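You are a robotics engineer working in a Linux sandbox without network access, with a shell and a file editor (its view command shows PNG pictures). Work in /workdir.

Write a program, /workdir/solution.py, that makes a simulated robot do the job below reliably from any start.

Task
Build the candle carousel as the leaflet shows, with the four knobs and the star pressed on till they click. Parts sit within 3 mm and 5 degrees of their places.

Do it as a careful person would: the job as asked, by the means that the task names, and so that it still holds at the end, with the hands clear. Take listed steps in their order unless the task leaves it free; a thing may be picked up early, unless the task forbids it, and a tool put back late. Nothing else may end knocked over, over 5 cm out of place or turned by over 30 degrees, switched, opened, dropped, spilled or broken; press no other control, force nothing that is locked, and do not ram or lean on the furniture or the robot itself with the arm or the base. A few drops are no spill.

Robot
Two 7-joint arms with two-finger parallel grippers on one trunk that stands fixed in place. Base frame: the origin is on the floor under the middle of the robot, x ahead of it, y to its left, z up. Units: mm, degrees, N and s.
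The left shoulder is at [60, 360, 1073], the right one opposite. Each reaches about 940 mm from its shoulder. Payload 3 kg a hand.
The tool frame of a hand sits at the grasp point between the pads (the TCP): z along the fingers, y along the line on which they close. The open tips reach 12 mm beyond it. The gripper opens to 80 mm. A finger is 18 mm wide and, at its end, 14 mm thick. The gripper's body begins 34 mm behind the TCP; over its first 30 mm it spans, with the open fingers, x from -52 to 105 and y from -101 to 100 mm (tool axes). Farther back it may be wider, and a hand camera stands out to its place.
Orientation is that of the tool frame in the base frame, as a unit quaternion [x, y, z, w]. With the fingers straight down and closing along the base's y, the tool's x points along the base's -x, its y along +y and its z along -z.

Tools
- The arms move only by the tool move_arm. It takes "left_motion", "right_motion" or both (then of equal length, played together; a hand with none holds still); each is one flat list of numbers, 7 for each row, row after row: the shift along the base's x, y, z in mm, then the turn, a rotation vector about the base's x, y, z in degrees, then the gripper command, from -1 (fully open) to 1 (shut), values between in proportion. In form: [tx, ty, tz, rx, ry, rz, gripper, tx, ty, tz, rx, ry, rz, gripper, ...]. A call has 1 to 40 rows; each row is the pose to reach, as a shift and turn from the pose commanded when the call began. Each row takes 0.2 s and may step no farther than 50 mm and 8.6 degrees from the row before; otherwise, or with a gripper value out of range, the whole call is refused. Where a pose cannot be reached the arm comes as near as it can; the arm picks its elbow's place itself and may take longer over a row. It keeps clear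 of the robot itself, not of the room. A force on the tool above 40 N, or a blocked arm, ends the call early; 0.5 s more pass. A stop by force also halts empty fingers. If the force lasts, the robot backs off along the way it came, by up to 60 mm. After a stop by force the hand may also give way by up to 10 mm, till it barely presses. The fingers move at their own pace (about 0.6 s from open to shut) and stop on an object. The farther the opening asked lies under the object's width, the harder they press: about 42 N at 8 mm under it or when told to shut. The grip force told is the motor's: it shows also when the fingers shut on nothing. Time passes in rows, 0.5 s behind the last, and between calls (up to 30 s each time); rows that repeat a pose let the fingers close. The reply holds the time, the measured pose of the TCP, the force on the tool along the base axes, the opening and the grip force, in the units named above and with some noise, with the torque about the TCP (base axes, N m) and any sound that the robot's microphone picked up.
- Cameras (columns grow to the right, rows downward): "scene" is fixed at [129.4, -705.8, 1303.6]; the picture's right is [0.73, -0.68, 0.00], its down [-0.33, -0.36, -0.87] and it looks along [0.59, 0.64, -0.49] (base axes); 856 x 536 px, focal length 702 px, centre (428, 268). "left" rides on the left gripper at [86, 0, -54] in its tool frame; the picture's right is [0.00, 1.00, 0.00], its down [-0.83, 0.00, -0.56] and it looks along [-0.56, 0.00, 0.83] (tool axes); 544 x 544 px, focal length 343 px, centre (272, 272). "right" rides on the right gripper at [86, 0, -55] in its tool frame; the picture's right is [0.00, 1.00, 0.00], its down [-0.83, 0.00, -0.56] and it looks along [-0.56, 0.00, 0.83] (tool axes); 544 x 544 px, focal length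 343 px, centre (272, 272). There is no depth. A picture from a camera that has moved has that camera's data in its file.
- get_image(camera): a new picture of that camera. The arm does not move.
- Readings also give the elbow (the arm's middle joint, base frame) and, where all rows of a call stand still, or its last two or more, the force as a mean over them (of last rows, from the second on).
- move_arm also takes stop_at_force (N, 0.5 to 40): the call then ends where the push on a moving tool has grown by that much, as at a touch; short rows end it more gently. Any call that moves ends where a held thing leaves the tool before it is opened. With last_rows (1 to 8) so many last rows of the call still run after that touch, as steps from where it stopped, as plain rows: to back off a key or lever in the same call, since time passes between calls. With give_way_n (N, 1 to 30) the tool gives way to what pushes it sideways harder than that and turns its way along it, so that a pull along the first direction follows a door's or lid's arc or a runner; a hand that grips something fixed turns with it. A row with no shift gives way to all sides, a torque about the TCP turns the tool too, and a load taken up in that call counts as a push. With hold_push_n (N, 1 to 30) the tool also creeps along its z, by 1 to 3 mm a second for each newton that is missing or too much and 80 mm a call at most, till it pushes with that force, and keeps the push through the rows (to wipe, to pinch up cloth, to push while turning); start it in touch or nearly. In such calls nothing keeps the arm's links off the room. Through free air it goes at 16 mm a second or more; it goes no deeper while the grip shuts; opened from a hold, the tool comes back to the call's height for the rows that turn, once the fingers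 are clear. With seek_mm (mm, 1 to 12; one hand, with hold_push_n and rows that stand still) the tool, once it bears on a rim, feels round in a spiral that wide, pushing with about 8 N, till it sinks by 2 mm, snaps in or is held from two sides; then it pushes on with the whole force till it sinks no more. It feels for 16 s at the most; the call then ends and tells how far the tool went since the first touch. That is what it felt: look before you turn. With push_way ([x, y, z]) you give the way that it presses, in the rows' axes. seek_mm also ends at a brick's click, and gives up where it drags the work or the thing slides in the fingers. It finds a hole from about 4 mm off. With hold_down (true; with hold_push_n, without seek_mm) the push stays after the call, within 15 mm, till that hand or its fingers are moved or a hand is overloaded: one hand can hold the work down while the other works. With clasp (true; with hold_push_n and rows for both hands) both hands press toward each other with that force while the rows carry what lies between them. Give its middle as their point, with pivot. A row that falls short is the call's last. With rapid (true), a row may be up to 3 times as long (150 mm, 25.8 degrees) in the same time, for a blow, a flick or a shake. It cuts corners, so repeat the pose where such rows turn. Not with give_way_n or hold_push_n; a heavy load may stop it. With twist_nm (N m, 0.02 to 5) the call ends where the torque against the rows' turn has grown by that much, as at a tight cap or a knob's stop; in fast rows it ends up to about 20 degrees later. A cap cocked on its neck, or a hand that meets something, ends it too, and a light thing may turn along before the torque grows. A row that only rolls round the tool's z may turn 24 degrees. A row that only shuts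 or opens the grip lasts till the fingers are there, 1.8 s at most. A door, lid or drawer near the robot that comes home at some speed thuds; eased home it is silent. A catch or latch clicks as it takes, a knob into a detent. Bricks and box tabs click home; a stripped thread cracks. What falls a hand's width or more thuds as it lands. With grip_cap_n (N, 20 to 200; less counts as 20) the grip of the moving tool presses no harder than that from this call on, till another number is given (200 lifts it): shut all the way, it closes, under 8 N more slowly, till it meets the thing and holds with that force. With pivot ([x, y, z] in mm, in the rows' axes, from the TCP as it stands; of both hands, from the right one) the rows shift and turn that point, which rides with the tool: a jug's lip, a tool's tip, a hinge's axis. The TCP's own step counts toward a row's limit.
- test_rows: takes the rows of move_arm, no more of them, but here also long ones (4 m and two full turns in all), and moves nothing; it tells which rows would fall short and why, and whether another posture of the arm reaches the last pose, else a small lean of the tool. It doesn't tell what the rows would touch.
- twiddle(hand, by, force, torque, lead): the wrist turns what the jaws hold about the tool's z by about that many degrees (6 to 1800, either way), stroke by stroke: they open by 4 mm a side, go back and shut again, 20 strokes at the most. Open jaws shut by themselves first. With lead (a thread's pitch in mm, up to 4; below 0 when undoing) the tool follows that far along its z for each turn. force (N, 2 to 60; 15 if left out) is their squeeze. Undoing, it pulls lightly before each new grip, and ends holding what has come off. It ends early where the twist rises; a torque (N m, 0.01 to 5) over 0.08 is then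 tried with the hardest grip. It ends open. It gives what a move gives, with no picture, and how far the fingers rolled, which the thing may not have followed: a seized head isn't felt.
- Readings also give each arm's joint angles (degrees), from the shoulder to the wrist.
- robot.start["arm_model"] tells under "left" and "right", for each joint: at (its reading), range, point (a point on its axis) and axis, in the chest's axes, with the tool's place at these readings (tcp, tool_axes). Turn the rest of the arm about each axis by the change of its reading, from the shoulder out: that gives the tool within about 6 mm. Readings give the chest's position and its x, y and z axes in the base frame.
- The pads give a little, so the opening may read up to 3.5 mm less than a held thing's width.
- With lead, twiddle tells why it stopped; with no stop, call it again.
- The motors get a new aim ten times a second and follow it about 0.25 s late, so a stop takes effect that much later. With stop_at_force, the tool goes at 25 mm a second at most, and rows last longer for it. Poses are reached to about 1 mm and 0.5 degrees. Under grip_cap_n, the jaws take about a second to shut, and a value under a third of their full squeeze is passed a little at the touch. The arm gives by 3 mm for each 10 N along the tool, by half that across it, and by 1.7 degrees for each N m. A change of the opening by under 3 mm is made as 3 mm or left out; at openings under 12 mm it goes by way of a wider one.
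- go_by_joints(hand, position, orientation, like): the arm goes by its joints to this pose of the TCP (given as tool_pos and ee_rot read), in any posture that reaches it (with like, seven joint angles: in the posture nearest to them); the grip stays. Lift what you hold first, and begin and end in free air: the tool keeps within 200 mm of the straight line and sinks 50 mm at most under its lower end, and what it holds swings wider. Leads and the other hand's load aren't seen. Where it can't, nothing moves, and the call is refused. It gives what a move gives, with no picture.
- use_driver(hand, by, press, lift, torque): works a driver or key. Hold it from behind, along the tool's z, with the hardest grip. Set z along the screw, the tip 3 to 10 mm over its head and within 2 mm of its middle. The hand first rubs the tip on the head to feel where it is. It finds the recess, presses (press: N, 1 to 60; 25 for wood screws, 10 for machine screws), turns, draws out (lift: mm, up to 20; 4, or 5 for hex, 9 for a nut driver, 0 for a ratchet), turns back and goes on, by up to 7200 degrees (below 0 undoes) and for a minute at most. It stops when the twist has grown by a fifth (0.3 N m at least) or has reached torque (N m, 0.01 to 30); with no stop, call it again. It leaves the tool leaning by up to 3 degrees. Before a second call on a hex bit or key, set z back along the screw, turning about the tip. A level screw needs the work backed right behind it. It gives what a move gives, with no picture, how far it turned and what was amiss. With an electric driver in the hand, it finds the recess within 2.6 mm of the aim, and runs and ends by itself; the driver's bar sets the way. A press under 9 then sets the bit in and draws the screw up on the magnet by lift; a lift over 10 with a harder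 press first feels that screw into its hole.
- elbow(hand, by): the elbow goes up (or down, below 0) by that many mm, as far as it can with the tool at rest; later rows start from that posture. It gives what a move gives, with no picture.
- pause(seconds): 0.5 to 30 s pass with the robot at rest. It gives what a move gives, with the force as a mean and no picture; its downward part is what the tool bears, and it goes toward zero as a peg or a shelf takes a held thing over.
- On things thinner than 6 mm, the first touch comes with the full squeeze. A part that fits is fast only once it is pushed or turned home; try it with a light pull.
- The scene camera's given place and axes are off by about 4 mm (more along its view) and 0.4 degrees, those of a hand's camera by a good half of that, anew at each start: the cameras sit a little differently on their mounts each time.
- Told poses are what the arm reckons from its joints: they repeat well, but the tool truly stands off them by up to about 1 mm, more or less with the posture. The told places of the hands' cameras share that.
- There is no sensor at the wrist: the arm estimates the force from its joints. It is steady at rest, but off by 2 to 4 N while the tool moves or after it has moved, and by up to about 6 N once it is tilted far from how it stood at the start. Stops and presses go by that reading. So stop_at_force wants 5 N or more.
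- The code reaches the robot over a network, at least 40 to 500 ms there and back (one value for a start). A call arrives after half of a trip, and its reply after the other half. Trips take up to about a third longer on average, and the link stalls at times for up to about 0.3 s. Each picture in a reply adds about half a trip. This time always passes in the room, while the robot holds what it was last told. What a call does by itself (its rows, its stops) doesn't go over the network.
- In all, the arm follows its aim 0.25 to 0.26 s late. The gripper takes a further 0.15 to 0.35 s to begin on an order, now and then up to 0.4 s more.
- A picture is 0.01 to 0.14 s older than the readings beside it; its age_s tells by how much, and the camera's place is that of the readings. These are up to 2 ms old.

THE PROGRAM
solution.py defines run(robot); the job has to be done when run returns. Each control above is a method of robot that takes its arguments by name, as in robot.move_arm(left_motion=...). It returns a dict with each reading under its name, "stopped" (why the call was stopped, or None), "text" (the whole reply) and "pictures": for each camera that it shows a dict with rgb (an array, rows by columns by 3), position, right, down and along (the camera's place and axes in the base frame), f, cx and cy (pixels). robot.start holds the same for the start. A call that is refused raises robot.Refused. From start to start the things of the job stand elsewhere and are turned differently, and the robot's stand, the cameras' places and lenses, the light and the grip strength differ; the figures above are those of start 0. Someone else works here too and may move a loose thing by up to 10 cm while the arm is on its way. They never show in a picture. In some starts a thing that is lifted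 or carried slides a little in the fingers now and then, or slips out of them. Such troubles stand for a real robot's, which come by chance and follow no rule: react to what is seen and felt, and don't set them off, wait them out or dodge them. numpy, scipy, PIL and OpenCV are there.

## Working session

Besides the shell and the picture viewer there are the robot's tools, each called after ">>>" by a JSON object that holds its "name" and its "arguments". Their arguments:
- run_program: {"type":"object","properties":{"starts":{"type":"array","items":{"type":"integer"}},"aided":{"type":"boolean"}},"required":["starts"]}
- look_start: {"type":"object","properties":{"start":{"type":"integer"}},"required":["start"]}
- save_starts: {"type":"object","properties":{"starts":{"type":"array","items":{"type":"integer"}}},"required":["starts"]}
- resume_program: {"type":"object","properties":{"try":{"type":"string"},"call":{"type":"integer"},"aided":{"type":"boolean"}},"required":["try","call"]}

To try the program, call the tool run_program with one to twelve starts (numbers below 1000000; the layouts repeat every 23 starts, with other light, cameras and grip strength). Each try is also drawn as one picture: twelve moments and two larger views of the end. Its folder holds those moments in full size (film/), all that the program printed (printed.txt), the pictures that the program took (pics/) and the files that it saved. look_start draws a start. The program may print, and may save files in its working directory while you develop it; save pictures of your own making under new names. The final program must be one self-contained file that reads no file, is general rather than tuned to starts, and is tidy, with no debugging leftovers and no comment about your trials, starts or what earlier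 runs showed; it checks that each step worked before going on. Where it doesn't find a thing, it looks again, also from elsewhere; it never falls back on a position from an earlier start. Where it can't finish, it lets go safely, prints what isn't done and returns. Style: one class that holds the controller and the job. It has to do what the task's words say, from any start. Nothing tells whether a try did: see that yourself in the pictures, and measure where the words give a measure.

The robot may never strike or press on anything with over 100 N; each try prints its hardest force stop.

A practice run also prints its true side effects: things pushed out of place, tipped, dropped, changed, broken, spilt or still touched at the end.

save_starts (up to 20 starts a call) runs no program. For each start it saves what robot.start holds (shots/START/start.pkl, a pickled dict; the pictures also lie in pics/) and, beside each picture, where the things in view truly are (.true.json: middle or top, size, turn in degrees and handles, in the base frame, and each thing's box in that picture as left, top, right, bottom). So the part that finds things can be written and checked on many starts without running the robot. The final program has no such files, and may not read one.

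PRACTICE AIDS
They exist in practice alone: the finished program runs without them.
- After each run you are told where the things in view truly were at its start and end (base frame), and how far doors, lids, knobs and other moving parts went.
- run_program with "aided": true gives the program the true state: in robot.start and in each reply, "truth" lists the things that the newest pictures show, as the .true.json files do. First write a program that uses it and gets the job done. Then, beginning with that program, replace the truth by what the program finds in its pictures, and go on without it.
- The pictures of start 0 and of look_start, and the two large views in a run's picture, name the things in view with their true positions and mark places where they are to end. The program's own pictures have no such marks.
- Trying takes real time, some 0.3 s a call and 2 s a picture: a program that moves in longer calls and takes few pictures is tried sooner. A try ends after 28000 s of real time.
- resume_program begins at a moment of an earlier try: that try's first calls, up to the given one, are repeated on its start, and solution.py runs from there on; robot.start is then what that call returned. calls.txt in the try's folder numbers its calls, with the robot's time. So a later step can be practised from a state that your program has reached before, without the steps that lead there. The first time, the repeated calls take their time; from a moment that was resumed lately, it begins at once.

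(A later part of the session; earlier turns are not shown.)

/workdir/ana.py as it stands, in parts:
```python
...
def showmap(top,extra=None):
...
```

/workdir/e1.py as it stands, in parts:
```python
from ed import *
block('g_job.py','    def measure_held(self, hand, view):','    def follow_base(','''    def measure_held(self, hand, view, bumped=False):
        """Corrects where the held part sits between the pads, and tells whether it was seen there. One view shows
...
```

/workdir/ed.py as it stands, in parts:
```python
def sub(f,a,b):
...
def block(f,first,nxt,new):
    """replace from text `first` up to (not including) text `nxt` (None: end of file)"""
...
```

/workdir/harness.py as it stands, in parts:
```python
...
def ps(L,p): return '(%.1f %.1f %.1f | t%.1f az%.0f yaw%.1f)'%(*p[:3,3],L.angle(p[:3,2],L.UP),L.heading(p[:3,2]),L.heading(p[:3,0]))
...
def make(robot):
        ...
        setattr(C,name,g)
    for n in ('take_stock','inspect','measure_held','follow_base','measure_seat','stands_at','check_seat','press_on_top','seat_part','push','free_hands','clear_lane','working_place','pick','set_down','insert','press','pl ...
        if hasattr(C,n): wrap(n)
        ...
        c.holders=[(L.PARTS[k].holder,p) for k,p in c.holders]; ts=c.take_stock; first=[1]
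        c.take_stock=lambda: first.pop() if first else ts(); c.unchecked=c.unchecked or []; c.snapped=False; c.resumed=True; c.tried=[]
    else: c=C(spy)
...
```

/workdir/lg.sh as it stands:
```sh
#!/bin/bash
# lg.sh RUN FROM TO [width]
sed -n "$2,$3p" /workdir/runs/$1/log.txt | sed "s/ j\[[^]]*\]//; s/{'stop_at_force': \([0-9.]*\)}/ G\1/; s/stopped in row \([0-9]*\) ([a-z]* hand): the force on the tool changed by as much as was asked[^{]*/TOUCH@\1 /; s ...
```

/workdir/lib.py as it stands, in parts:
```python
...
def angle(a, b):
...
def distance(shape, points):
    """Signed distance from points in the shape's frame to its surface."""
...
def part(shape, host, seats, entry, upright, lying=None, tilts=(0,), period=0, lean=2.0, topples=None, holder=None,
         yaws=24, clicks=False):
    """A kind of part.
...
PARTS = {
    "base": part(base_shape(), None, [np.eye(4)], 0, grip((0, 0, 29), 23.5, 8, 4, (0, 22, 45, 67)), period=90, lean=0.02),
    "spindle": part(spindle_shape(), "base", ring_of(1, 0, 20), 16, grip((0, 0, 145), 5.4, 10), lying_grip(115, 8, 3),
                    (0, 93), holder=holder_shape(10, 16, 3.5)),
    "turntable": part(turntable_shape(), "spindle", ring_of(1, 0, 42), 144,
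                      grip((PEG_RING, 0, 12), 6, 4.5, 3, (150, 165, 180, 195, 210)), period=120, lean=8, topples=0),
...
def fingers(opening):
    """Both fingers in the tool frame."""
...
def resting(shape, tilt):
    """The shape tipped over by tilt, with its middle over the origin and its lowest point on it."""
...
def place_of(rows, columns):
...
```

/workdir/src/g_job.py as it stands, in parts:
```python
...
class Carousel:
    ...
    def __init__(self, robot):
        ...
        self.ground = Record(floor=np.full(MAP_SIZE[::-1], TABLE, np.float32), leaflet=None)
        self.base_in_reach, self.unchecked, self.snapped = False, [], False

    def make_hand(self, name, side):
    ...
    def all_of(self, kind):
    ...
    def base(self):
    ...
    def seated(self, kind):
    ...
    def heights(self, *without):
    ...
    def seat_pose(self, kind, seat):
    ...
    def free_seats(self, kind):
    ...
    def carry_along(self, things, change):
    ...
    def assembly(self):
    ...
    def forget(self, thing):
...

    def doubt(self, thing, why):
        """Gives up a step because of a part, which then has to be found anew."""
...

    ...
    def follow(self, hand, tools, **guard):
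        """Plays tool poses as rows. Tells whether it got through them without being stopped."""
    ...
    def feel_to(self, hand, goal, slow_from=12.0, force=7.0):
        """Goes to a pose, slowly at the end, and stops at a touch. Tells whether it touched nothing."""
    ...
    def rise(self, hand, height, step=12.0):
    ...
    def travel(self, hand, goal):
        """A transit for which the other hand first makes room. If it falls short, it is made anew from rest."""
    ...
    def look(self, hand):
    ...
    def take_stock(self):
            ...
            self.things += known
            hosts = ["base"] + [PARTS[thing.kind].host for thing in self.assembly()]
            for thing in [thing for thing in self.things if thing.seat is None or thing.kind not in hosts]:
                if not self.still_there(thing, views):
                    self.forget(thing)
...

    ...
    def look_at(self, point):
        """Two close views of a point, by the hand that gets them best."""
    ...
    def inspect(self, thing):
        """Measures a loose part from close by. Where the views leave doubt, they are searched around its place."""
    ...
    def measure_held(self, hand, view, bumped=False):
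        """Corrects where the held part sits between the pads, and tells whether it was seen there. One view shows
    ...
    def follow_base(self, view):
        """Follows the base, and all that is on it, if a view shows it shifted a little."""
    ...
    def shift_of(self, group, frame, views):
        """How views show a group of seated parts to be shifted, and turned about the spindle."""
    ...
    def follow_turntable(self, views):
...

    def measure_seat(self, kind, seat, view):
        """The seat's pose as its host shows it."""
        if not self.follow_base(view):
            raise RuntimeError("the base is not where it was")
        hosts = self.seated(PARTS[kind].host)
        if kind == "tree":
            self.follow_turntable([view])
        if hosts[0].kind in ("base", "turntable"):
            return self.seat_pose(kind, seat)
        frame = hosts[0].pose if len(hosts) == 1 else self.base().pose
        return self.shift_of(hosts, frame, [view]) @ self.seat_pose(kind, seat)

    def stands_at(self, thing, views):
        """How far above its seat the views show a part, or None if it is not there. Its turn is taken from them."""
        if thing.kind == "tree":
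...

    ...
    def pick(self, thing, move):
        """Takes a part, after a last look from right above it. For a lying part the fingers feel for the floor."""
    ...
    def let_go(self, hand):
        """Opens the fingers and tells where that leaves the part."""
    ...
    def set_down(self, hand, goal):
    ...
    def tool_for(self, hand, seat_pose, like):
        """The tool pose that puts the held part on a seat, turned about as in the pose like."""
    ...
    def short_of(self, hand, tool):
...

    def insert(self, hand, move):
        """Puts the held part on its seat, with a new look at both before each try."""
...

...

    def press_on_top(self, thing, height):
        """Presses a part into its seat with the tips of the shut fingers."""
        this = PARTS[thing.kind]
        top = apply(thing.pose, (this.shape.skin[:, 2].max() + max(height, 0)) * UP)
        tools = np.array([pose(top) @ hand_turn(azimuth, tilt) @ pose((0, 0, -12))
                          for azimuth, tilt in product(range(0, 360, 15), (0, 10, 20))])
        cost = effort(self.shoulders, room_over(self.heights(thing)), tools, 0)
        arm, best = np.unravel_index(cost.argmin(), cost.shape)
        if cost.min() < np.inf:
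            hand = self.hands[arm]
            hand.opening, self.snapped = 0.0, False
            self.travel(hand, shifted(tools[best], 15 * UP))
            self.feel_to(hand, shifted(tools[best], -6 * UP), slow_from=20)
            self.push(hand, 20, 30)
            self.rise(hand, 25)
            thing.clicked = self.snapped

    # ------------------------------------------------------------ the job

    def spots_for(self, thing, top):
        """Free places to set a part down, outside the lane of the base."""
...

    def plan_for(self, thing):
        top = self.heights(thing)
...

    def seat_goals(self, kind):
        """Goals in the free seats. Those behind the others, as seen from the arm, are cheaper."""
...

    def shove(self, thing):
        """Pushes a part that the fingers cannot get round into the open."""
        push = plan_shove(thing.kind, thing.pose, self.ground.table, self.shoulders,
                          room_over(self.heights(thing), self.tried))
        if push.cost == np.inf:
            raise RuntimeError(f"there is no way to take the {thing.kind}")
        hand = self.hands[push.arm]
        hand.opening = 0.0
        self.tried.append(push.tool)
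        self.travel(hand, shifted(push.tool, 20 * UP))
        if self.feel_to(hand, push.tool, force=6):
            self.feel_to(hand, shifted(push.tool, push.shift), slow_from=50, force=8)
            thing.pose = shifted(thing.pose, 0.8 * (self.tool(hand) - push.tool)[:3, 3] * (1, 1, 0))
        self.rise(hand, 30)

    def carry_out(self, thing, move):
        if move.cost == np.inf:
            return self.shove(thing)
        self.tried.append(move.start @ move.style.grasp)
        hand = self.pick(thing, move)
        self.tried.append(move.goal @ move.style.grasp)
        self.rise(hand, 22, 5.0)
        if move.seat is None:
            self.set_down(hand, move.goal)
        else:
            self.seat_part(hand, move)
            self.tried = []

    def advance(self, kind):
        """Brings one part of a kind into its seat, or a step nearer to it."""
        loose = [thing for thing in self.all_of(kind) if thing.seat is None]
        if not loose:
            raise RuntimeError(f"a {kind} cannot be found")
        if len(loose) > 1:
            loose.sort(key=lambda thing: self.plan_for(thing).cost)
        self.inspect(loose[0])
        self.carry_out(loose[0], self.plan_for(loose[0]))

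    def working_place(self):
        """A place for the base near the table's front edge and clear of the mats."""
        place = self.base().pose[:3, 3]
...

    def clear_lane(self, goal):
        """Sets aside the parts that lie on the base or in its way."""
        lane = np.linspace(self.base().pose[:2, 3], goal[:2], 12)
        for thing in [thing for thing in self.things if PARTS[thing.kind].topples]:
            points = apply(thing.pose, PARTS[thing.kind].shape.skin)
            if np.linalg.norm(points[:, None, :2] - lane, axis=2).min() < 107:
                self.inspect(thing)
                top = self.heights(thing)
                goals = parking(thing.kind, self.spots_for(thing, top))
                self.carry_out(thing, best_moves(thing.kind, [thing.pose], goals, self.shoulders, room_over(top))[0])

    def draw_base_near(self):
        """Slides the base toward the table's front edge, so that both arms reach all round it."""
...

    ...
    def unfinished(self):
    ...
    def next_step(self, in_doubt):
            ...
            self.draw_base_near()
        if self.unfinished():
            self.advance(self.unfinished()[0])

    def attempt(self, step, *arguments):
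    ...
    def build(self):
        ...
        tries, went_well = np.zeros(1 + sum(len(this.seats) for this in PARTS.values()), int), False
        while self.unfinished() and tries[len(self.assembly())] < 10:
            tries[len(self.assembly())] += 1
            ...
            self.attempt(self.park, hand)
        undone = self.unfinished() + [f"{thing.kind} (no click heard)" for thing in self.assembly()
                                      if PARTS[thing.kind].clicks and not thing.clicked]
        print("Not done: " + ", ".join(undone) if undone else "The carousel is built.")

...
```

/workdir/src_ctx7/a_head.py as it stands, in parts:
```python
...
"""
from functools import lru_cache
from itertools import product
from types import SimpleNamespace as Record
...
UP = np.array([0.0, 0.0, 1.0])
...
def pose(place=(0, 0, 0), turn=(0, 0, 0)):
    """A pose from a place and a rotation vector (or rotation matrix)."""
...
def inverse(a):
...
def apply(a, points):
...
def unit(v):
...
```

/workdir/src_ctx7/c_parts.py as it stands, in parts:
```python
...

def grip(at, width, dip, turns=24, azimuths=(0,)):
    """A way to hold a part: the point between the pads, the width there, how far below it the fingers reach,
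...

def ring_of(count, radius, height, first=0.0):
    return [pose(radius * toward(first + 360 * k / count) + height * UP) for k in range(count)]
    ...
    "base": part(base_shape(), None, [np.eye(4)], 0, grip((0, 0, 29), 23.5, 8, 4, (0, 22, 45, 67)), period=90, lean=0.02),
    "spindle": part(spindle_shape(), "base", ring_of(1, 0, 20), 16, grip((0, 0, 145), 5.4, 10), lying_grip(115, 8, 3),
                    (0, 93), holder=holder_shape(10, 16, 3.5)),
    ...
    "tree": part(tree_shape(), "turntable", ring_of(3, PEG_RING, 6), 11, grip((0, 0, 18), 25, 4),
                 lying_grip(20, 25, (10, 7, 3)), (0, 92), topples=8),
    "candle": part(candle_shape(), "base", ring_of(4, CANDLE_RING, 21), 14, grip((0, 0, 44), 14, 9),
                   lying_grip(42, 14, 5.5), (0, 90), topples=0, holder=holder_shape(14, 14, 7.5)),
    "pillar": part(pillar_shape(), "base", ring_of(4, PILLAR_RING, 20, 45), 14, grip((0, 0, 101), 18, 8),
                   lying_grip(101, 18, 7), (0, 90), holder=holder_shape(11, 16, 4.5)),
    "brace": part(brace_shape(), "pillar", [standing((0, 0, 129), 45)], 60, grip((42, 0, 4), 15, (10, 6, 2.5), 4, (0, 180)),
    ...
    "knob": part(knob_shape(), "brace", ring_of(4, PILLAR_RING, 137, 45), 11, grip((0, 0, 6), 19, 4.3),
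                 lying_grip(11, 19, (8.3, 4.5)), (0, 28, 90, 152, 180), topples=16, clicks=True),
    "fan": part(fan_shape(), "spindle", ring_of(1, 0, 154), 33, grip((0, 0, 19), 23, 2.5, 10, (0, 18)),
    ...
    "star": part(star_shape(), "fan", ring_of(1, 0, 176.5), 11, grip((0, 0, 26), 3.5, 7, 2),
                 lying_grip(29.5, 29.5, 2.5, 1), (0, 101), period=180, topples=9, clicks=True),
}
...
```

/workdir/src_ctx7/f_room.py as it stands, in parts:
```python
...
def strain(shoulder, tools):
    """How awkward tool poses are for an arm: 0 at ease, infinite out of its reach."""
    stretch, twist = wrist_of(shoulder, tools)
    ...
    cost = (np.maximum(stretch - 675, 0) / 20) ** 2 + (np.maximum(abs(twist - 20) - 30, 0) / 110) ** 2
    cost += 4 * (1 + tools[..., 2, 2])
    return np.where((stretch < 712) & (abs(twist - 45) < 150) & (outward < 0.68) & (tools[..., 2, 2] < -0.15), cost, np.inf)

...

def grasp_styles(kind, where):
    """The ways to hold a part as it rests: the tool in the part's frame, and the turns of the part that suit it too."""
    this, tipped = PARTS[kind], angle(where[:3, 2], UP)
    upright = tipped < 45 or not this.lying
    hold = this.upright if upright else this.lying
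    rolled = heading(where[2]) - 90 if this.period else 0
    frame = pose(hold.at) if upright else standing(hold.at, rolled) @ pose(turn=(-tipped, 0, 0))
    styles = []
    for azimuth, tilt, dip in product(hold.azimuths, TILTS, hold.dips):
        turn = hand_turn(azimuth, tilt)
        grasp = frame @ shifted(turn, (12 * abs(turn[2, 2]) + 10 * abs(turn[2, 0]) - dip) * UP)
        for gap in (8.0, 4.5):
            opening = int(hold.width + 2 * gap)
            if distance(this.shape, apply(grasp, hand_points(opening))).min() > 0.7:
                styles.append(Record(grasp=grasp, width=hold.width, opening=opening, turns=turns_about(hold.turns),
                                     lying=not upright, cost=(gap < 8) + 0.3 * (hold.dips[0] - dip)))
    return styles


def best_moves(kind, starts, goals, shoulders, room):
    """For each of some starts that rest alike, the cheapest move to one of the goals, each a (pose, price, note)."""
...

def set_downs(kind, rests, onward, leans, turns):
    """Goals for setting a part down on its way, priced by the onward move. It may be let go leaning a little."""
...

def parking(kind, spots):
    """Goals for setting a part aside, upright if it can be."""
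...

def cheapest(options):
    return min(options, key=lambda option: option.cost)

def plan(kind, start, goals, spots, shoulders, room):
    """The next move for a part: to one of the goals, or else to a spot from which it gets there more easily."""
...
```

View /workdir/v/m.png

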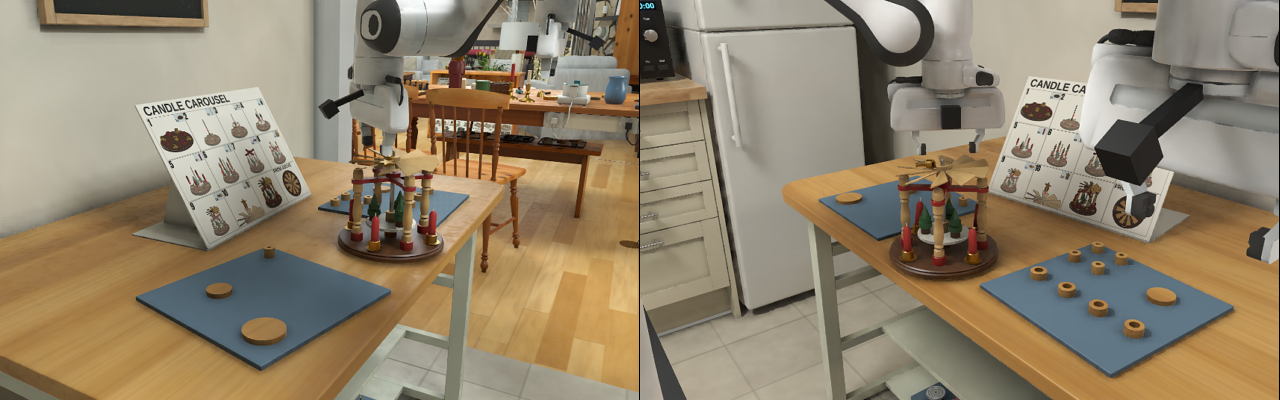

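```bash
cd /workdir && ./lg.sh 021_start27 1196 1262 200 | grep -v follow_base | sed 's/{.hold_push_n[^}]*}/SEEK/' | cut -c1-175; python t54.py 014 015 021 2>&1 | tail -14 | cut -c1-400
```

```text
  #511 1463s r n6 d(0.0 0.0 22.0) -> [644.0, -381.6, 775.7] F[0.2, -0.4, -1.4] w18.1  
 > seat_part right [1749]
  > insert right [1749]
  #512 1468s r n19 d(-1.1 332.0 130.0) -> [643.1, -49.6, 906.3] F[-0.5, -0.7, -0.9] w18.1  
  #513 1470s r n7 d(-0.5 78.1 21.1) -> [643.2, 28.1, 927.2] F[0.3, -1.2, 1.0] w18.1  
  #514 1472s r n1 d(0.0 0.0 0.0){'hand': 'right', 'by': 300} -> [643.2, 28.3, 927.5] F[0.2, -1.5, -0.3] w18.1  {'right hand out of reach, approached as far as the arm can': 'r
  #515 1474s r n1 d(-0.6 0.2 -0.1) G7.0 -> [642.2, 28.8, 927.1] F[-0.3, -2.1, -0.2] w18.1  
    view 156 (641.6 29.1 927.1 | t140.0 az1 yaw-178.6)
     fit measure_held 0.54/160 (649.6 29.2 915.7 | t9.4 az178 yaw91.2) d[ 1.1  0.1 -1.2]
   < measure_held True
     fit measure_seat 0.54/1173 (707.6 65.5 869.0 | t0.1 az-177 yaw-149.0) d[-1.8 -0.4 -0. ]
   < measure_seat (646.9 29.2 876.8 | t0.1 az-177 yaw-104.1)
  #517 1477s r n5 d(-1.1 0.1 -20.5) G7.0 -> [641.2, 28.5, 906.6] F[0.0, -1.7, 1.5] w18.1  
  #518 1480s r n19 d(-0.1 0.4 -22.0) G7.0 -> [641.0, 29.3, 901.1] F[0.1, -2.1, 1.0] w18.1 TOUCH@10 
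  #519 1497s r n2 d(0.0 0.0 0.0)SEEK -> [640.2, 30.5, 900.6] F[1.2, -2.2, 8.8] w18.1  {'the right tool went since the first touch': [-1.0, 1.0, -0.
  #520 1498s r n3 d(0.0 0.0 18.0) -> [640.5, 29.1, 914.0] F[-1.2, -0.9, -0.9] w18.1  
  #521 1500s r n1 d(0.6 -0.2 1.6) G7.0 -> [640.4, 29.0, 915.2] F[0.2, -1.0, -1.3] w18.1  
    view 157 (640.2 29.5 915.2 | t141.7 az2 yaw-178.8)
     fit measure_held 0.51/161 (648.7 29.8 903.7 | t8.8 az-178 yaw91.5) d[ 0.4  0.  -1.1]
   < measure_held True
     fit measure_seat 0.53/1136 (707.9 65.6 869.0 | t0.2 az-173 yaw-148.9) d[-1.8 -0.5  0. ]
   < measure_seat (647.3 29.2 876.8 | t0.2 az-173 yaw-104.0)
  #523 1502s r n3 d(0.2 -0.0 -7.8) G7.0 -> [641.1, 28.7, 907.6] F[1.1, -2.0, 1.3] w18.1  
  #524 1505s r n19 d(-0.5 0.3 -22.2) G7.0 -> [641.0, 29.6, 902.4] F[0.7, -1.8, 0.4] w18.1 TOUCH@10 
  #525 1523s r n2 d(0.0 0.0 0.0)SEEK -> [640.6, 30.8, 902.4] F[0.2, -2.4, 7.4] w18.1  {'the right tool went since the first touch': [-0.9, 0.6, -0.
  #526 1524s r n3 d(0.0 0.0 18.0) -> [639.5, 29.6, 915.7] F[0.0, -1.3, -1.0] w18.1  
  #527 1525s r n1 d(1.1 -0.6 0.7) G7.0 -> [640.9, 29.4, 916.4] F[-0.5, -1.0, -0.3] w18.1  
    view 158 (640.6 29.7 916.3 | t150.2 az1 yaw-178.8)
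     fit measure_held 0.44/194 (645.9 29.9 904.0 | t9.7 az-0 yaw91.2) d[1.4 0.1 1.4]
   < measure_held True
     fit measure_seat 0.54/1224 (708.3 65.9 869.2 | t0.1 az169 yaw-149.3) d[-1.  -0.1  0.2]
   < measure_seat (647.4 29.9 877.1 | t0.1 az169 yaw-104.4)
  #529 1528s r n3 d(-1.3 0.3 -9.7) G7.0 -> [639.2, 29.7, 906.7] F[0.4, -1.9, -0.1] w18.1  
  #530 1531s r n19 d(0.4 -0.0 -22.0) G7.0 -> [639.6, 30.2, 901.6] F[1.0, -1.6, 0.1] w18.1 TOUCH@10 
  #531 1549s r n2 d(0.0 0.0 0.0)SEEK -> [638.5, 30.4, 901.0] F[0.9, -2.7, 6.4] w18.1  {'the right tool went since the first touch': [-1.4, 0.3, -0.
  #532 1550s r n3 d(0.0 0.0 18.0) -> [637.7, 29.7, 914.6] F[-0.4, -1.2, 0.0] w18.1  
  #533 1551s r n1 d(1.9 -0.0 1.1) G7.0 -> [640.0, 30.1, 916.0] F[-0.9, -1.6, -1.0] w18.1  
    view 159 (639.4 30.3 916.0 | t143.9 az1 yaw-178.8)
     fit measure_held 0.51/158 (647.2 30.5 904.3 | t4.7 az176 yaw91.2) d[-0.1 -0.  -0.2]
   < measure_held True
     fit measure_seat 0.53/1174 (707.9 66.1 869.1 | t0.1 az171 yaw-149.0) d[-1.4  0.3  0.1]
   < measure_seat (647.3 29.7 877.0 | t0.1 az171 yaw-104.0)
  #535 1554s r n2 d(0.5 -0.6 -8.7) G7.0 -> [640.5, 28.7, 908.0] F[0.5, -0.3, -1.3] w18.1  
  #536 1556s r n19 d(0.0 0.8 -22.7) G7.0 -> [639.9, 29.7, 902.4] F[0.2, -1.5, 0.9] w18.1 TOUCH@7 
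  #537 1574s r n2 d(0.0 0.0 0.0)SEEK -> [639.5, 29.9, 902.2] F[0.9, -1.0, 8.3] w18.1  {'the right tool went since the first touch': [-1.1, 0.0, -0.
  #538 1575s r n3 d(0.0 0.0 18.0) -> [639.0, 30.4, 915.7] F[1.4, -0.4, -1.2] w18.1  
!! insert: RuntimeError('the knob does not go on')
spindle 21 retries 0 seeks 1 Fx 0.6 (2.1 0.7)
turntable 21 retries 0 seeks 0 Fx 0.3 
tree 59 retries 0 seeks 25 Fx 0.5 (-0.1 0.5) (-1.4 -2.2) (-1.7 -2.3) (-2.5 -4.6) (-0.7 -1.1) (-2.0 -0.9) (0.1 3.3) (-0.1 -0.2) (-2.6 -2.7) (-1.8 -1.1) (-2.1 1.5) (-0.1 -2.1) (4.4 2.9) (0.5 0.6) (2.6 -3.4) (-2.5 3.6) (-0.5 0.2) (0.6 -1.9) (-0.7 -1.9) (3.7 -4.0) (-0.4 -0.2) (3.6 0.6) (-2.3 1.4) (0.4 0.1) (0.2 0.3)
candle 77 retries 0 seeks 7 Fx -0.1 (-0.6 0.2) (0.4 0.0) (-0.1 0.0) (-1.8 -0.9) (-3.6 -0.7) (-2.6 -0.6) (-4.5 -0.7)
pillar 77 retries 0 seeks 5 Fx -0.3 (1.2 0.3) (-0.2 -0.5) (-0.3 -0.5) (-0.4 -0.7) (0.5 -0.1)
brace 17 retries 0 seeks 0 Fx -0.1 
knob 70 retries 3 seeks 5 Fx -0.1 (-0.7 0.7) (0.5 0.2) (0.8 -1.2) (0.7 -0.4) (-1.3 -0.5)
fan 16 retries 0 seeks 3 Fx 0.1 (1.1 -3.1) (0.6 -3.0) (-2.2 -0.0)
star 12 retries 0 seeks 4 Fx 0.2 (-2.2 -0.4) (-3.1 2.9) (12.1 -2.1) (13.1 -1.1)
```

```bash
cd /workdir && cat > e2.py <<'E'
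from ed import *
sub('a_head.py','from functools import lru_cache\n','from copy import copy\nfrom functools import lru_cache\n')
sub('f_room.py','''    cost += 4 * (1 + tools[..., 2, 2])
''','''    cost += 4 * (1 + tools[..., 2, 2]) + 2 * (tools[..., 2, 0] < -0.6)
''')
sub('f_room.py','''    """How awkward tool poses are for an arm: 0 at ease, infinite out of its reach."""''','''    """How awkward tool poses are for an arm and its camera: 0 at ease, infinite out of reach."""''')
block('f_room.py','def best_moves(','def set_downs(','''def pick_costs(style, starts, shoulders, room):
    """The cost of a grasp for each arm, each start and each turn of the part."""
    tools = (np.array(starts)[:, None] @ style.turns).reshape(-1, 4, 4) @ style.grasp
    return style.cost + effort(shoulders, room, tools, style.opening).reshape(len(shoulders), len(starts), -1)


def access(kind, starts, shoulders, room):
    """For each of some starts that rest alike, the cost of the easiest grasp."""
    return np.min([pick_costs(style, starts, shoulders, room).min((0, 2)) for style in grasp_styles(kind, starts[0])], axis=0)


def best_moves(kind, starts, goals, shoulders, room):
    """For each of some starts that rest alike, the cheapest move to one of the goals, each a (pose, price, seat)."""
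    best = [Record(cost=np.inf) for _ in starts]
    if not (starts and goals):
        return best
    ends, prices = np.array([goal[0] for goal in goals]), np.array([goal[1] for goal in goals])
    for style in grasp_styles(kind, starts[0]):
        picks = pick_costs(style, starts, shoulders, room)
        if not np.isfinite(picks).any():
            continue
        puts = effort(shoulders, room, ends @ style.grasp, style.opening) + prices
        for arm, i in np.ndindex(picks.shape[:2]):
            cost = picks[arm, i].min() + puts[arm].min()
            if cost < best[i].cost:
                start, (goal, _, seat) = starts[i] @ style.turns[picks[arm, i].argmin()], goals[puts[arm].argmin()]
                best[i] = Record(cost=cost, arm=arm, style=style, start=start, goal=goal, seat=seat)
    return best


''')
block('f_room.py','def parking(','def cheapest(','')
block('f_room.py','def plan(kind',None,'''def plan(kind, start, goals, spots, shoulders, room, later=None):
    """The next move for a part: to one of the goals, or else to a spot from which it gets there more easily.
    later: the room that there will be when its turn comes, if that is not now."""
    def best(ends):
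        return best_moves(kind, [start], ends, shoulders, room)[0]

    def by_way_of(rests, leans, turns):
        return set_downs(kind, rests, best_moves(kind, rests, goals, shoulders, later or room), leans, turns)

    this, move, stands = PARTS[kind], best([] if later else goals), []
    if move.cost > 7 and this.topples is not None:
        stands = by_way_of([standing(spot) for spot in spots], {0, this.topples / 2, this.topples}, 24)
        move = cheapest([move, best(stands)])
    if move.cost > 10 and this.lying:
        goals, flat = goals + stands[::5], resting(this.shape, this.tilts[len(this.tilts) // 2])
        rests = [standing(spot, yaw) @ flat for spot in spots[::3] for yaw in range(0, 360, 30)]
        move = cheapest([move, best(by_way_of(rests, {0}, 1))])
    return move


def tools_behind(skin, way):
    """Tool poses with the shut fingers just behind a part that is to be pushed one way, and the price of each."""
    low, high, tools, prices = skin[:, 2].min(), skin[:, 2].max(), [], []
    for azimuth, tilt in product(range(0, 360, 30), (0, -32, 32)):
        turn = hand_turn(azimuth, tilt)
        tips = apply(turn, hand_points(0))
        for height in np.arange(low + 2.5, high - 3, 2.0):
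            lift = (height - tips[:, 2].min()) * UP
            face, foot = skin[skin[:, 2] > height + 1], tips[tips[:, 2] + lift[2] < high + 1]
            place = (face.mean(0) - foot.mean(0)) * (1, 1, 0)
            place += way * ((face @ way).min() - ((foot + place) @ way).max() - 4)
            tools += [shifted(turn, place + lift + aside * np.cross(way, UP)) for aside in (0, -6, 6)]
            prices += [(height - low) / 5 + aside for aside in (0, 1.5, 1.5)]
    return np.array(tools), np.array(prices)


def plan_shove(kind, start, table, shoulders, room):
    """A push with the shut fingers that gets a part out of a corner: the arm, the first tool pose and the shift."""
    skin, inland, options = apply(start, PARTS[kind].shape.skin), depth_in(table), [Record(cost=np.inf)]
    ways = [toward(azimuth) for azimuth in range(0, 360, 20)]
    for way, onward in zip(ways, access(kind, [shifted(start, 30 * way) for way in ways], shoulders, room)):
        path = skin + way * np.arange(0, 41, 5)[:, None, None] + 2 * UP
        blocked = (room.top[cells(path)] > path[..., 2]).mean(1)
        if blocked.max() > blocked[0] + 0.01 or blocked[-1] > 0.01 or inland[cells(path[-1])].min() < 25:
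            continue
        tools, prices = tools_behind(skin, way)
        cost = prices + np.max([effort(shoulders, room, pose(gone * way) @ tools, 0) for gone in (0, 20, 40)], axis=0)
        arm, best = np.unravel_index(cost.argmin(), cost.shape)
        cost = cost[arm, best] + min(onward, 20) - min(side_room(room, path[-1:])[0], 30) / 6
        options.append(Record(cost=cost, arm=arm, tool=tools[best], shift=40 * way))
    return cheapest(options)
''')
# ---- job
sub('g_job.py','''        self.base_in_reach, self.unchecked, self.snapped = False, [], False
''','''        self.base_in_reach, self.unchecked, self.snapped, self.early_moves = False, [], False, 0
''')
sub('g_job.py','''    def doubt(self, thing, why):''','''    def foreseen(self, kind, base_pose):
        """The job as it will stand when the turn of a kind of part has come."""
        later, earlier = copy(self), list(PARTS)[:list(PARTS).index(kind)]
        later.things = [Record(kind="base", pose=base_pose, seat=0)]
        later.things += [thing for thing in self.things if thing.kind not in earlier]
        for name in earlier[1:]:
            later.things += [Record(kind=name, pose=later.seat_pose(name, seat), seat=seat) for seat in later.free_seats(name)]
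        return later

    def doubt(self, thing, why):''')
sub('g_job.py','''            hosts = ["base"] + [PARTS[thing.kind].host for thing in self.assembly()]
            for thing in [thing for thing in self.things if thing.seat is None or thing.kind not in hosts]:
''','''            exposed = () if self.seated("brace") else ("tree", "candle", "pillar")
            for thing in [thing for thing in self.things if thing.seat is None or thing.kind in exposed]:
''')
block('g_job.py','    def measure_seat(','    def stands_at(','''    def measure_seat(self, kind, seat, view):
        """The seat's pose as its host shows it. A flat view does not tell how far off the host is."""
        if not self.follow_base(view):
            raise RuntimeError("the base is not where it was")
        if kind == "tree":
            self.follow_turntable([view])
        hosts, expected = self.seated(PARTS[kind].host), self.seat_pose(kind, seat)
        if hosts[0].kind in ("base", "turntable"):
            return expected
        seen = self.shift_of(hosts, hosts[0].pose if len(hosts) == 1 else self.base().pose, [view]) @ expected
        sight = unit(expected[:3, 3] - view.pose[:3, 3])
        return seen if sight[2] < -0.5 else shifted(seen, sight * (sight @ (expected - seen)[:3, 3]))

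''')
block('g_job.py','    def insert(','    def press_on_top(','''    def enter(self, hand, tool):
        """Lowers the held part onto its seat, feels round for the hole if need be, and pushes it home. A knob or star
        that was taken lying would swing in the fingers, so it is only set on, and is tried nearer and farther."""
        this = PARTS[hand.held.kind]
        caught = 16 if hand.held.kind == "brace" else this.entry - 4.5
        gingerly = this.clicks and hand.held.move.style.lying
        for farther in (0, 2.2, -2.2) if gingerly else (0,):
            aim = shifted(tool, farther * unit(np.cross(tool[:3, 1], UP)))
            self.feel_to(hand, shifted(aim, (this.entry + 7) * UP), slow_from=0)
            self.feel_to(hand, shifted(aim, -4 * UP), slow_from=min(this.entry + 12, 45))
            if self.short_of(hand, aim) > min(caught, 9.5) and not (self.snapped or gingerly):
                self.follow(hand, [self.tool(hand)] * 2, hold_push_n=12, push_way=[0, 0, -1], seek_mm=4)
            if self.short_of(hand, aim) < caught:
                self.push(hand, *(() if gingerly else this.pushes))
                return True
            self.rise(hand, 18)
        return False

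    def insert(self, hand, move):
        """Puts the held part on its seat, with a new look at both before each try."""
        kind, this = hand.held.kind, PARTS[hand.held.kind]
        tool = move.goal @ inverse(hand.held.pose)
        self.travel(hand, shifted(tool, (this.entry + 28) * UP))
        for attempt in range(4):
            self.feel_to(hand, shifted(tool, (this.entry + (16 if attempt else 28)) * UP), slow_from=0)
            view = self.look(hand)
            if not self.measure_held(hand, view, bumped=attempt > 0):
                raise RuntimeError(f"the {kind} has turned in the hand")
            tool = self.tool_for(hand, self.measure_seat(kind, move.seat, view), tool)
            if side_room(room_over(self.heights()), spread([tool], hand_points(move.style.opening)))[0] < 0:
                raise RuntimeError(f"the {kind} has slid too far in the hand")
            if self.enter(hand, tool):
                return
        raise RuntimeError(f"the {kind} does not go on")

    def seat_part(self, hand, move):
        """Brings the held part home and makes sure that it is."""
        thing = Record(kind=hand.held.kind, pose=move.goal, seat=move.seat, home=False)
        self.unchecked.append(thing)
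        self.snapped = False
        self.insert(hand, move)
        seat = self.seat_pose(thing.kind, thing.seat)
        thing.pose = seat @ standing((0, 0, 0), heading((inverse(seat) @ self.let_go(hand))[:3, 0]))
        self.rise(hand, 45)
        view, expected, thing.home = self.look(hand), self.base().pose, self.snapped
        self.follow_base(view)
        self.carry_along([thing], self.base().pose @ inverse(expected))
        if not self.check_seat(thing, [view]):
            raise RuntimeError(f"the {thing.kind} is not in its seat")

    def check_seat(self, thing, views=()):
        """Whether a part is in the seat that it was brought to. It is home once it has clicked or, if it has no
        catch, once it is seen to be down. Till then it gets up to two pushes."""
        this = PARTS[thing.kind]
        self.things.append(thing)
        for pushes in range(3):
            height = self.stands_at(thing, views) if views and not pushes else None
            if height is None or height > 2.5:
                height = self.stands_at(thing, self.look_at(apply(thing.pose, this.shape.middle)))
            if height is None:
                self.forget(thing)
                return False
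            thing.home = thing.home if this.clicks else height < 2.5
            if this.lying and not thing.home and pushes < 2:
                thing.home = self.press_on_top(thing, height)
            if thing.home:
                break
        self.unchecked = [other for other in self.unchecked if (other.kind, other.seat) != (thing.kind, thing.seat)]
        return True

''')
block('g_job.py','    def press_on_top(','    # ------------------------------------------------------------ the job','''    def press_on_top(self, thing, height):
        """Presses a part into its seat with the tips of the shut fingers. Tells whether it clicked."""
        this = PARTS[thing.kind]
        top = apply(thing.pose, (this.shape.skin[:, 2].max() + max(height, 0)) * UP)
        tools = np.array([pose(top) @ hand_turn(azimuth, tilt) @ pose((0, 0, -12))
                          for azimuth, tilt in product(range(0, 360, 15), (0, 10, 20))])
        cost = effort(self.shoulders, room_over(self.heights(thing)), tools, 0)
        arm, best = np.unravel_index(cost.argmin(), cost.shape)
        hand, self.snapped = self.hands[arm], False
        if cost.min() < np.inf:
            hand.opening = 0.0
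            self.travel(hand, shifted(tools[best], 15 * UP))
            self.feel_to(hand, shifted(tools[best], -6 * UP), slow_from=20)
            self.push(hand, *this.pushes)
            self.rise(hand, 25)
        return self.snapped

''')
block('g_job.py','    def plan_for(','    def seat_goals(','''    def plan_for(self, thing, later=None):
        top, goals = self.heights(thing), (later or self).seat_goals(thing.kind)
        return plan(thing.kind, thing.pose, goals, self.spots_for(thing, top), self.shoulders, room_over(top, self.tried),
                    later and room_over(later.heights(thing)))

''')
block('g_job.py','    def shove(','    def working_place(','''    def shove(self, thing):
        """Pushes a part that the fingers cannot get round into the open. Tells whether there was a way to."""
        push = plan_shove(thing.kind, thing.pose, self.ground.table, self.shoulders,
                          room_over(self.heights(thing), self.tried))
        if push.cost == np.inf:
            return False
        hand = self.hands[push.arm]
        hand.opening = 0.0
        self.tried.append(push.tool)
        self.travel(hand, shifted(push.tool, 20 * UP))
        if self.feel_to(hand, push.tool, force=6):
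            self.feel_to(hand, shifted(push.tool, push.shift), slow_from=50, force=8)
            thing.pose = shifted(thing.pose, 0.8 * (self.tool(hand) - push.tool)[:3, 3] * (1, 1, 0))
        self.rise(hand, 30)
        return True

    def move_on(self, thing, later=None):
        """Brings a part into its seat, or a step nearer to it. Tells whether there was a way to."""
        self.inspect(thing)
        move = self.plan_for(thing, later)
        if move.cost == np.inf:
            return self.shove(thing)
        self.tried.append(move.start @ move.style.grasp)
        hand = self.pick(thing, move)
        self.tried.append(move.goal @ move.style.grasp)
        self.rise(hand, 22, 5.0)
        if move.seat is None:
            self.set_down(hand, move.goal)
        else:
            self.seat_part(hand, move)
            self.tried = []
        return True

    def advance(self, kind):
        """Goes on with the part of a kind that is the easiest to put in place."""
        loose = [thing for thing in self.all_of(kind) if thing.seat is None]
        if not loose:
            raise RuntimeError(f"a {kind} cannot be found")
        if len(loose) > 1:
            loose.sort(key=lambda thing: self.plan_for(thing).cost)
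        if not self.move_on(loose[0]):
            raise RuntimeError(f"there is no way to take the {kind}")

    def bring_out(self):
        """Moves a knob or the star now if it would be hard to get at beside the grown carousel. Tells whether it did."""
        for thing in [thing for thing in self.things if PARTS[thing.kind].clicks and self.early_moves < 6]:
            later = self.foreseen(thing.kind, self.base().pose)
            now, then = (access(thing.kind, [thing.pose], self.shoulders, room_over(job.heights(thing)))[0]
                         for job in (self, later))
            if then >= max(now + 3, 9):
                self.early_moves += 1
                if self.move_on(thing, later):
                    return True
        return False

''')
block('g_job.py','    def clear_lane(','    def draw_base_near(','''    def clear_lane(self, goal):
        """Sets aside the parts that lie on the base or in its way."""
        lane = np.linspace(self.base().pose[:2, 3], goal[:2], 12)
        for thing in [thing for thing in self.things if PARTS[thing.kind].topples]:
            points = apply(thing.pose, PARTS[thing.kind].shape.skin)
            gaps = np.linalg.norm(points[:, None, :2] - lane, axis=2).min(0)
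            if gaps[0] < 95 or gaps.min() < min(107, gaps[0] - 1):
                self.move_on(thing, self.foreseen(thing.kind, pose(goal, self.base().pose[:3, :3])))

''')
sub('g_job.py','''        if self.unfinished():
            self.advance(self.unfinished()[0])
''','''        for kind in self.unfinished()[:1]:
            if self.seated(kind) or self.seated("brace") or not self.bring_out():
                self.advance(kind)
''')
sub('g_job.py','''        undone = self.unfinished() + [f"{thing.kind} (no click heard)" for thing in self.assembly()
                                      if PARTS[thing.kind].clicks and not thing.clicked]
''','''        undone = self.unfinished() + [f"{thing.kind} (not quite home)" for thing in self.assembly()[1:] if not thing.home]
''')
sub('g_job.py',"tries[len(self.assembly())] < 10","tries[len(self.assembly())] < 12")
t=open('harness.py').read()
t=t.replace("'shove','follow_turntable')","'shove','follow_turntable','bring_out')").replace("c.resumed=True; c.tried=[]","c.resumed=True; c.tried=[]; vars(c).setdefault('early_moves',0); [vars(t).setdefault('home',True) for t in c.things]")
open('harness.py','w').write(t)
E
python e2.py; python build.py; cat > t62.py <<'E'
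from t48 import *
def sh(c,x,n=3):
    x=Record(**vars(x)); c.things=[t for t in c.things if length((t.pose-x.pose)[:3,3])>1e-6]+[x]
    for k in range(n):
        t=time.time(); m=c.plan_for(x); print('  ',ps(x.pose),ms(m),'%.0fs'%(time.time()-t))
        if m.cost<np.inf: return
        t=time.time(); s=plan_shove(x.kind,x.pose,c.ground.table,c.shoulders,room_over(c.heights(x)))
        if s.cost==np.inf: print('   no shove'); return
        x.pose=shifted(x.pose,0.8*s.shift); print('   shove',round(s.cost,1),s.arm,s.tool[:3,3].round(),tl(s.tool),s.shift.round(),'%.0fs'%(time.time()-t))
if __name__=='__main__':
  for run,n,k in(('021_start34',569,'star'),('021_start27',625,'star'),('021_start27',649,'star'),('015_start10',443,'star'),('015_start5',457,'knob')):
    c=state(run,n); print(run); sh(c,[t for t in c.all_of(k) if t.seat is None][0])
E
python t62.py
```

```text
021_start34
   (859.4 143.3 750.8 | t103.2 az17 yaw103.7) NOWAY 1s
   shove 8.3 0 [836. 105. 770.] 32/-60 [31. 26.  0.] 1s
   (883.9 163.8 750.8 | t103.2 az17 yaw103.7) NOWAY 1s
   shove 21.1 0 [899. 207. 758.] -32/180 [ -7. -39.   0.] 1s
   (878.3 132.3 750.8 | t103.2 az17 yaw103.7) NOWAY 1s
   no shove
021_start27
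   (629.0 311.6 749.8 | t93.3 az98 yaw-170.8) NOWAY 1s
   shove 19.9 0 [636. 362. 762.] 0/0 [ -7. -39.   0.] 1s
   (623.5 280.1 749.8 | t93.3 az98 yaw-170.8) NOWAY 1s
   shove 20.5 0 [616. 337. 759.] -32/0 [  7. -39.   0.] 1s
   (629.0 248.6 749.8 | t93.3 az98 yaw-170.8) NOWAY 1s
   shove 19.4 0 [636. 299. 762.] 0/0 [ -7. -39.   0.] 1s
021_start27
   (626.7 250.6 750.0 | t100.8 az106 yaw-162.4) NOWAY 1s
   shove 20.9 0 [618. 307. 758.] -32/0 [  7. -39.   0.] 1s
   (632.2 219.1 750.0 | t100.8 az106 yaw-162.4) NOWAY 1s
   shove 19.6 0 [636. 255. 762.] 0/-60 [ -7. -39.   0.] 1s
   (626.7 187.6 750.0 | t100.8 az106 yaw-162.4) NOWAY 1s
   shove 4.5 0 [611. 239. 760.] 32/-90 [  7. -39.   0.] 1s
015_start10
   (763.0 314.2 759.5 | t100.6 az-110 yaw-18.7) [9.3 L -10/70>-12/-33 seat None goal (726.4 319.7 761.6 | t101.0 az150 yaw-120.0)] 1s
015_start5
   (678.3 -166.5 757.6 | t87.7 az175 yaw-94.9) [5.8 L 30/-4>-58/-120 seat 3 goal (591.3 11.0 876.1 | t0.1 az14 yaw150.4)] 1s
```

```bash
cd /workdir && cat > t63.py <<'E'
from t48 import *
c=state('021_start27',625); x=c.all_of('star')[0]; room=room_over(c.heights(x)); start=x.pose; kind='star'
skin, inland = apply(start, PARTS[kind].shape.skin), depth_in(c.ground.table)
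print(inland[cells(skin)].min(), place_of(*np.nonzero(c.ground.table))[:,0].min())
ways=[toward(a) for a in range(100,280,20)]
for way,onward in zip(ways, access(kind, [shifted(start, 30 * way) for way in ways], c.shoulders, room)):
    path = skin + way * np.arange(0, 41, 5)[:, None, None] + 2 * UP
    blocked = (room.top[cells(path)] > path[..., 2]).mean(1); tools, prices = tools_behind(skin, way)
    cost = prices + np.max([effort(c.shoulders, room, pose(gone * way) @ tools, 0) for gone in (0, 20, 40)], axis=0)
    print(way.round(1),round(onward,1),blocked.round(2),inland[cells(path[-1])].min().round(),cost.min().round(1))
cv2.imwrite('v/m.png',showmap(c.heights(),c.ground.table)[...,::-1])
E
python t63.py
```

```text
34.5 578.5
[-0.2  1.   0. ] inf [0. 0. 0. 0. 0. 0. 0. 0. 0.] 27.0 1.7
[-0.5  0.9  0. ] inf [0. 0. 0. 0. 0. 0. 0. 0. 0.] 14.0 1.7
[-0.8  0.6  0. ] inf [0. 0. 0. 0. 0. 0. 0. 0. 0.] 3.0 1.7
[-0.9  0.3  0. ] 2.6 [0. 0. 0. 0. 0. 0. 0. 0. 0.] 0.0 1.7
[-1.  0.  0.] 1.7 [0. 0. 0. 0. 0. 0. 0. 0. 0.] 0.0 1.7
[-0.9 -0.3  0. ] 2.0 [0. 0. 0. 0. 0. 0. 0. 0. 0.] 0.0 1.7
[-0.8 -0.6  0. ] 4.4 [0. 0. 0. 0. 0. 0. 0. 0. 0.] 3.0 1.7
[-0.5 -0.9  0. ] inf [0. 0. 0. 0. 0. 0. 0. 0. 0.] 14.0 1.7
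[-0.2 -1.   0. ] inf [0. 0. 0. 0. 0. 0. 0. 0. 0.] 27.0 1.7
```

View /workdir/v/m.png

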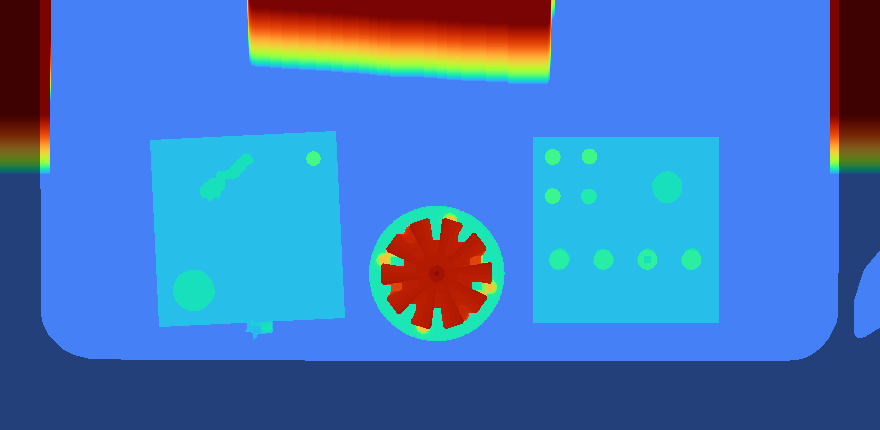

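```bash
cd /workdir && cat > e3.py <<'E'
from ed import *
block('c_parts.py','def grip(','def ring_of(','''def grip(at, width, dip, turns=24, azimuths=(0,), asides=(0,), price=0):
    """A way to hold a part: the point between the pads, the width there, how far below it the fingers reach, in how
    many like places round the part it is found, the ways in which the fingers may point, and how far off the point."""
    return Record(at=np.array(at, float), width=width, dips=np.atleast_1d(dip), turns=turns, azimuths=azimuths,
                  asides=asides, price=price)


def across(height, width, dip, turns=24):
    """A grip on the sides of a lying part."""
    return grip((0, 0, height), width, dip, turns, (90, 270))


def lengthwise(long, dip, turns=24):
    """A grip on the ends of a lying part, to get it away from an edge that it has rolled against."""
    return grip((0, 0, long / 2), long, dip, turns, (0, 180), (0, -4.5, 4.5), 3)


def part(shape, host, seats, entry, upright, lying=(), tilts=(0,), period=0, lean=2.0, topples=None, holder=None,
         yaws=24, clicks=False):
    """A kind of part.

    host: the kind that it goes on. seats: its places on the base (for trees, on the turntable).
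    entry: how far it goes down from where it meets the host. upright, lying: its grips. tilts: how it may rest.
    period: the turn after which it looks the same (0 if round). lean: how far it may lean when upright.
    topples: the lean up to which it rights itself (None if it cannot stand). holder: the cup that it comes in.
    yaws: in how many turns it may sit in its seat."""
    return Record(shape=shape, host=host, seats=seats, entry=entry, upright=upright, lying=lying, tilts=tilts,
                  period=period, lean=lean, topples=topples, holder=holder, yaws=yaws, clicks=clicks,
                  pushes=(20, 30) if clicks else (13,))


''')
sub('c_parts.py','lying_grip(115, 8, 3)','[across(115, 8, 3)]')
sub('c_parts.py','lying_grip(20, 25, (10, 7, 3))','[across(20, 25, (10, 7, 3)), lengthwise(54, 8)]')
sub('c_parts.py','lying_grip(42, 14, 5.5)','[across(42, 14, 5.5), lengthwise(60, 5)]')
sub('c_parts.py','lying_grip(101, 18, 7)','[across(101, 18, 7)]')
sub('c_parts.py','lying_grip(11, 19, (8.3, 4.5))','[across(11, 19, (8.3, 4.5)), lengthwise(21, 7)]')
sub('c_parts.py','lying_grip(29.5, 29.5, 2.5, 1)','[across(29.5, 29.5, 2.5, 1), lengthwise(40, (4.5, 3), 1)]')
block('f_room.py','def grasp_styles(','def pick_costs(','''def grasp_styles(kind, where):
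    """The ways to hold a part as it rests: the tool in the part's frame, and the turns of the part that suit it too."""
    this, tipped, styles = PARTS[kind], angle(where[:3, 2], UP), []
    lying = tipped > 45 and bool(this.lying)
    rolled = heading(where[2]) - 90 if this.period else 0
    for hold in this.lying if lying else [this.upright]:
        frame = standing(hold.at, rolled) @ pose(turn=(-tipped, 0, 0)) if lying else pose(hold.at)
        for azimuth, tilt, dip, aside in product(hold.azimuths, TILTS, hold.dips, hold.asides):
            turn = hand_turn(azimuth, tilt)
            grasp = frame @ shifted(turn, (aside, 0, 12 * abs(turn[2, 2]) + 10 * abs(turn[2, 0]) - dip))
            for gap in (8.0, 4.5):
                opening = int(hold.width + 2 * gap)
                if distance(this.shape, apply(grasp, hand_points(opening))).min() > 0.7:
                    styles.append(Record(grasp=grasp, width=hold.width, opening=opening, turns=turns_about(hold.turns),
                                         lying=lying, cost=hold.price + (gap < 8) + 0.3 * (hold.dips[0] - dip + abs(aside))))
    return styles


''')
E
python e3.py; grep -n "across" src/*.py | grep -v c_parts | head -30 | cut -c1-120
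```

```text
src/d_vision.py:92:    """Looks across each edge sample for the picture's edge: its offset in pixels, the trust in it, t
src/d_vision.py:99:    across = np.cross(tangent, sight)
src/d_vision.py:100:    across *= np.where((across * outward).sum(1) < 0, -1, 1)[:, None]
src/d_vision.py:101:    across = np.where(shape.sharp[index, None], across, np.cross(sight, np.cross(outward, sight)))
src/d_vision.py:102:    across = across @ view.pose[:3, :3]
src/d_vision.py:103:    across /= np.maximum(np.hypot(across[:, 0], across[:, 1]), 1e-9)[:, None]
src/d_vision.py:104:    normal, depth = across[:, :2], sight @ view.pose[:3, 2]
src/d_vision.py:105:    pull = across @ view.pose[:3, :3].T * (view.f / depth)[:, None]
src/f_room.py:117:    across = unit(np.cross(z, back))
src/f_room.py:118:    centres = [bend + 88 * np.cross(across, z) + aside * across + behind * back
src/g_job.py:291:        across, results = view.tool[:3, 1], []
src/g_job.py:295:            axes = np.column_stack([unit(np.cross(across, start[:3, 2])), across, start[:3, 2]])
```

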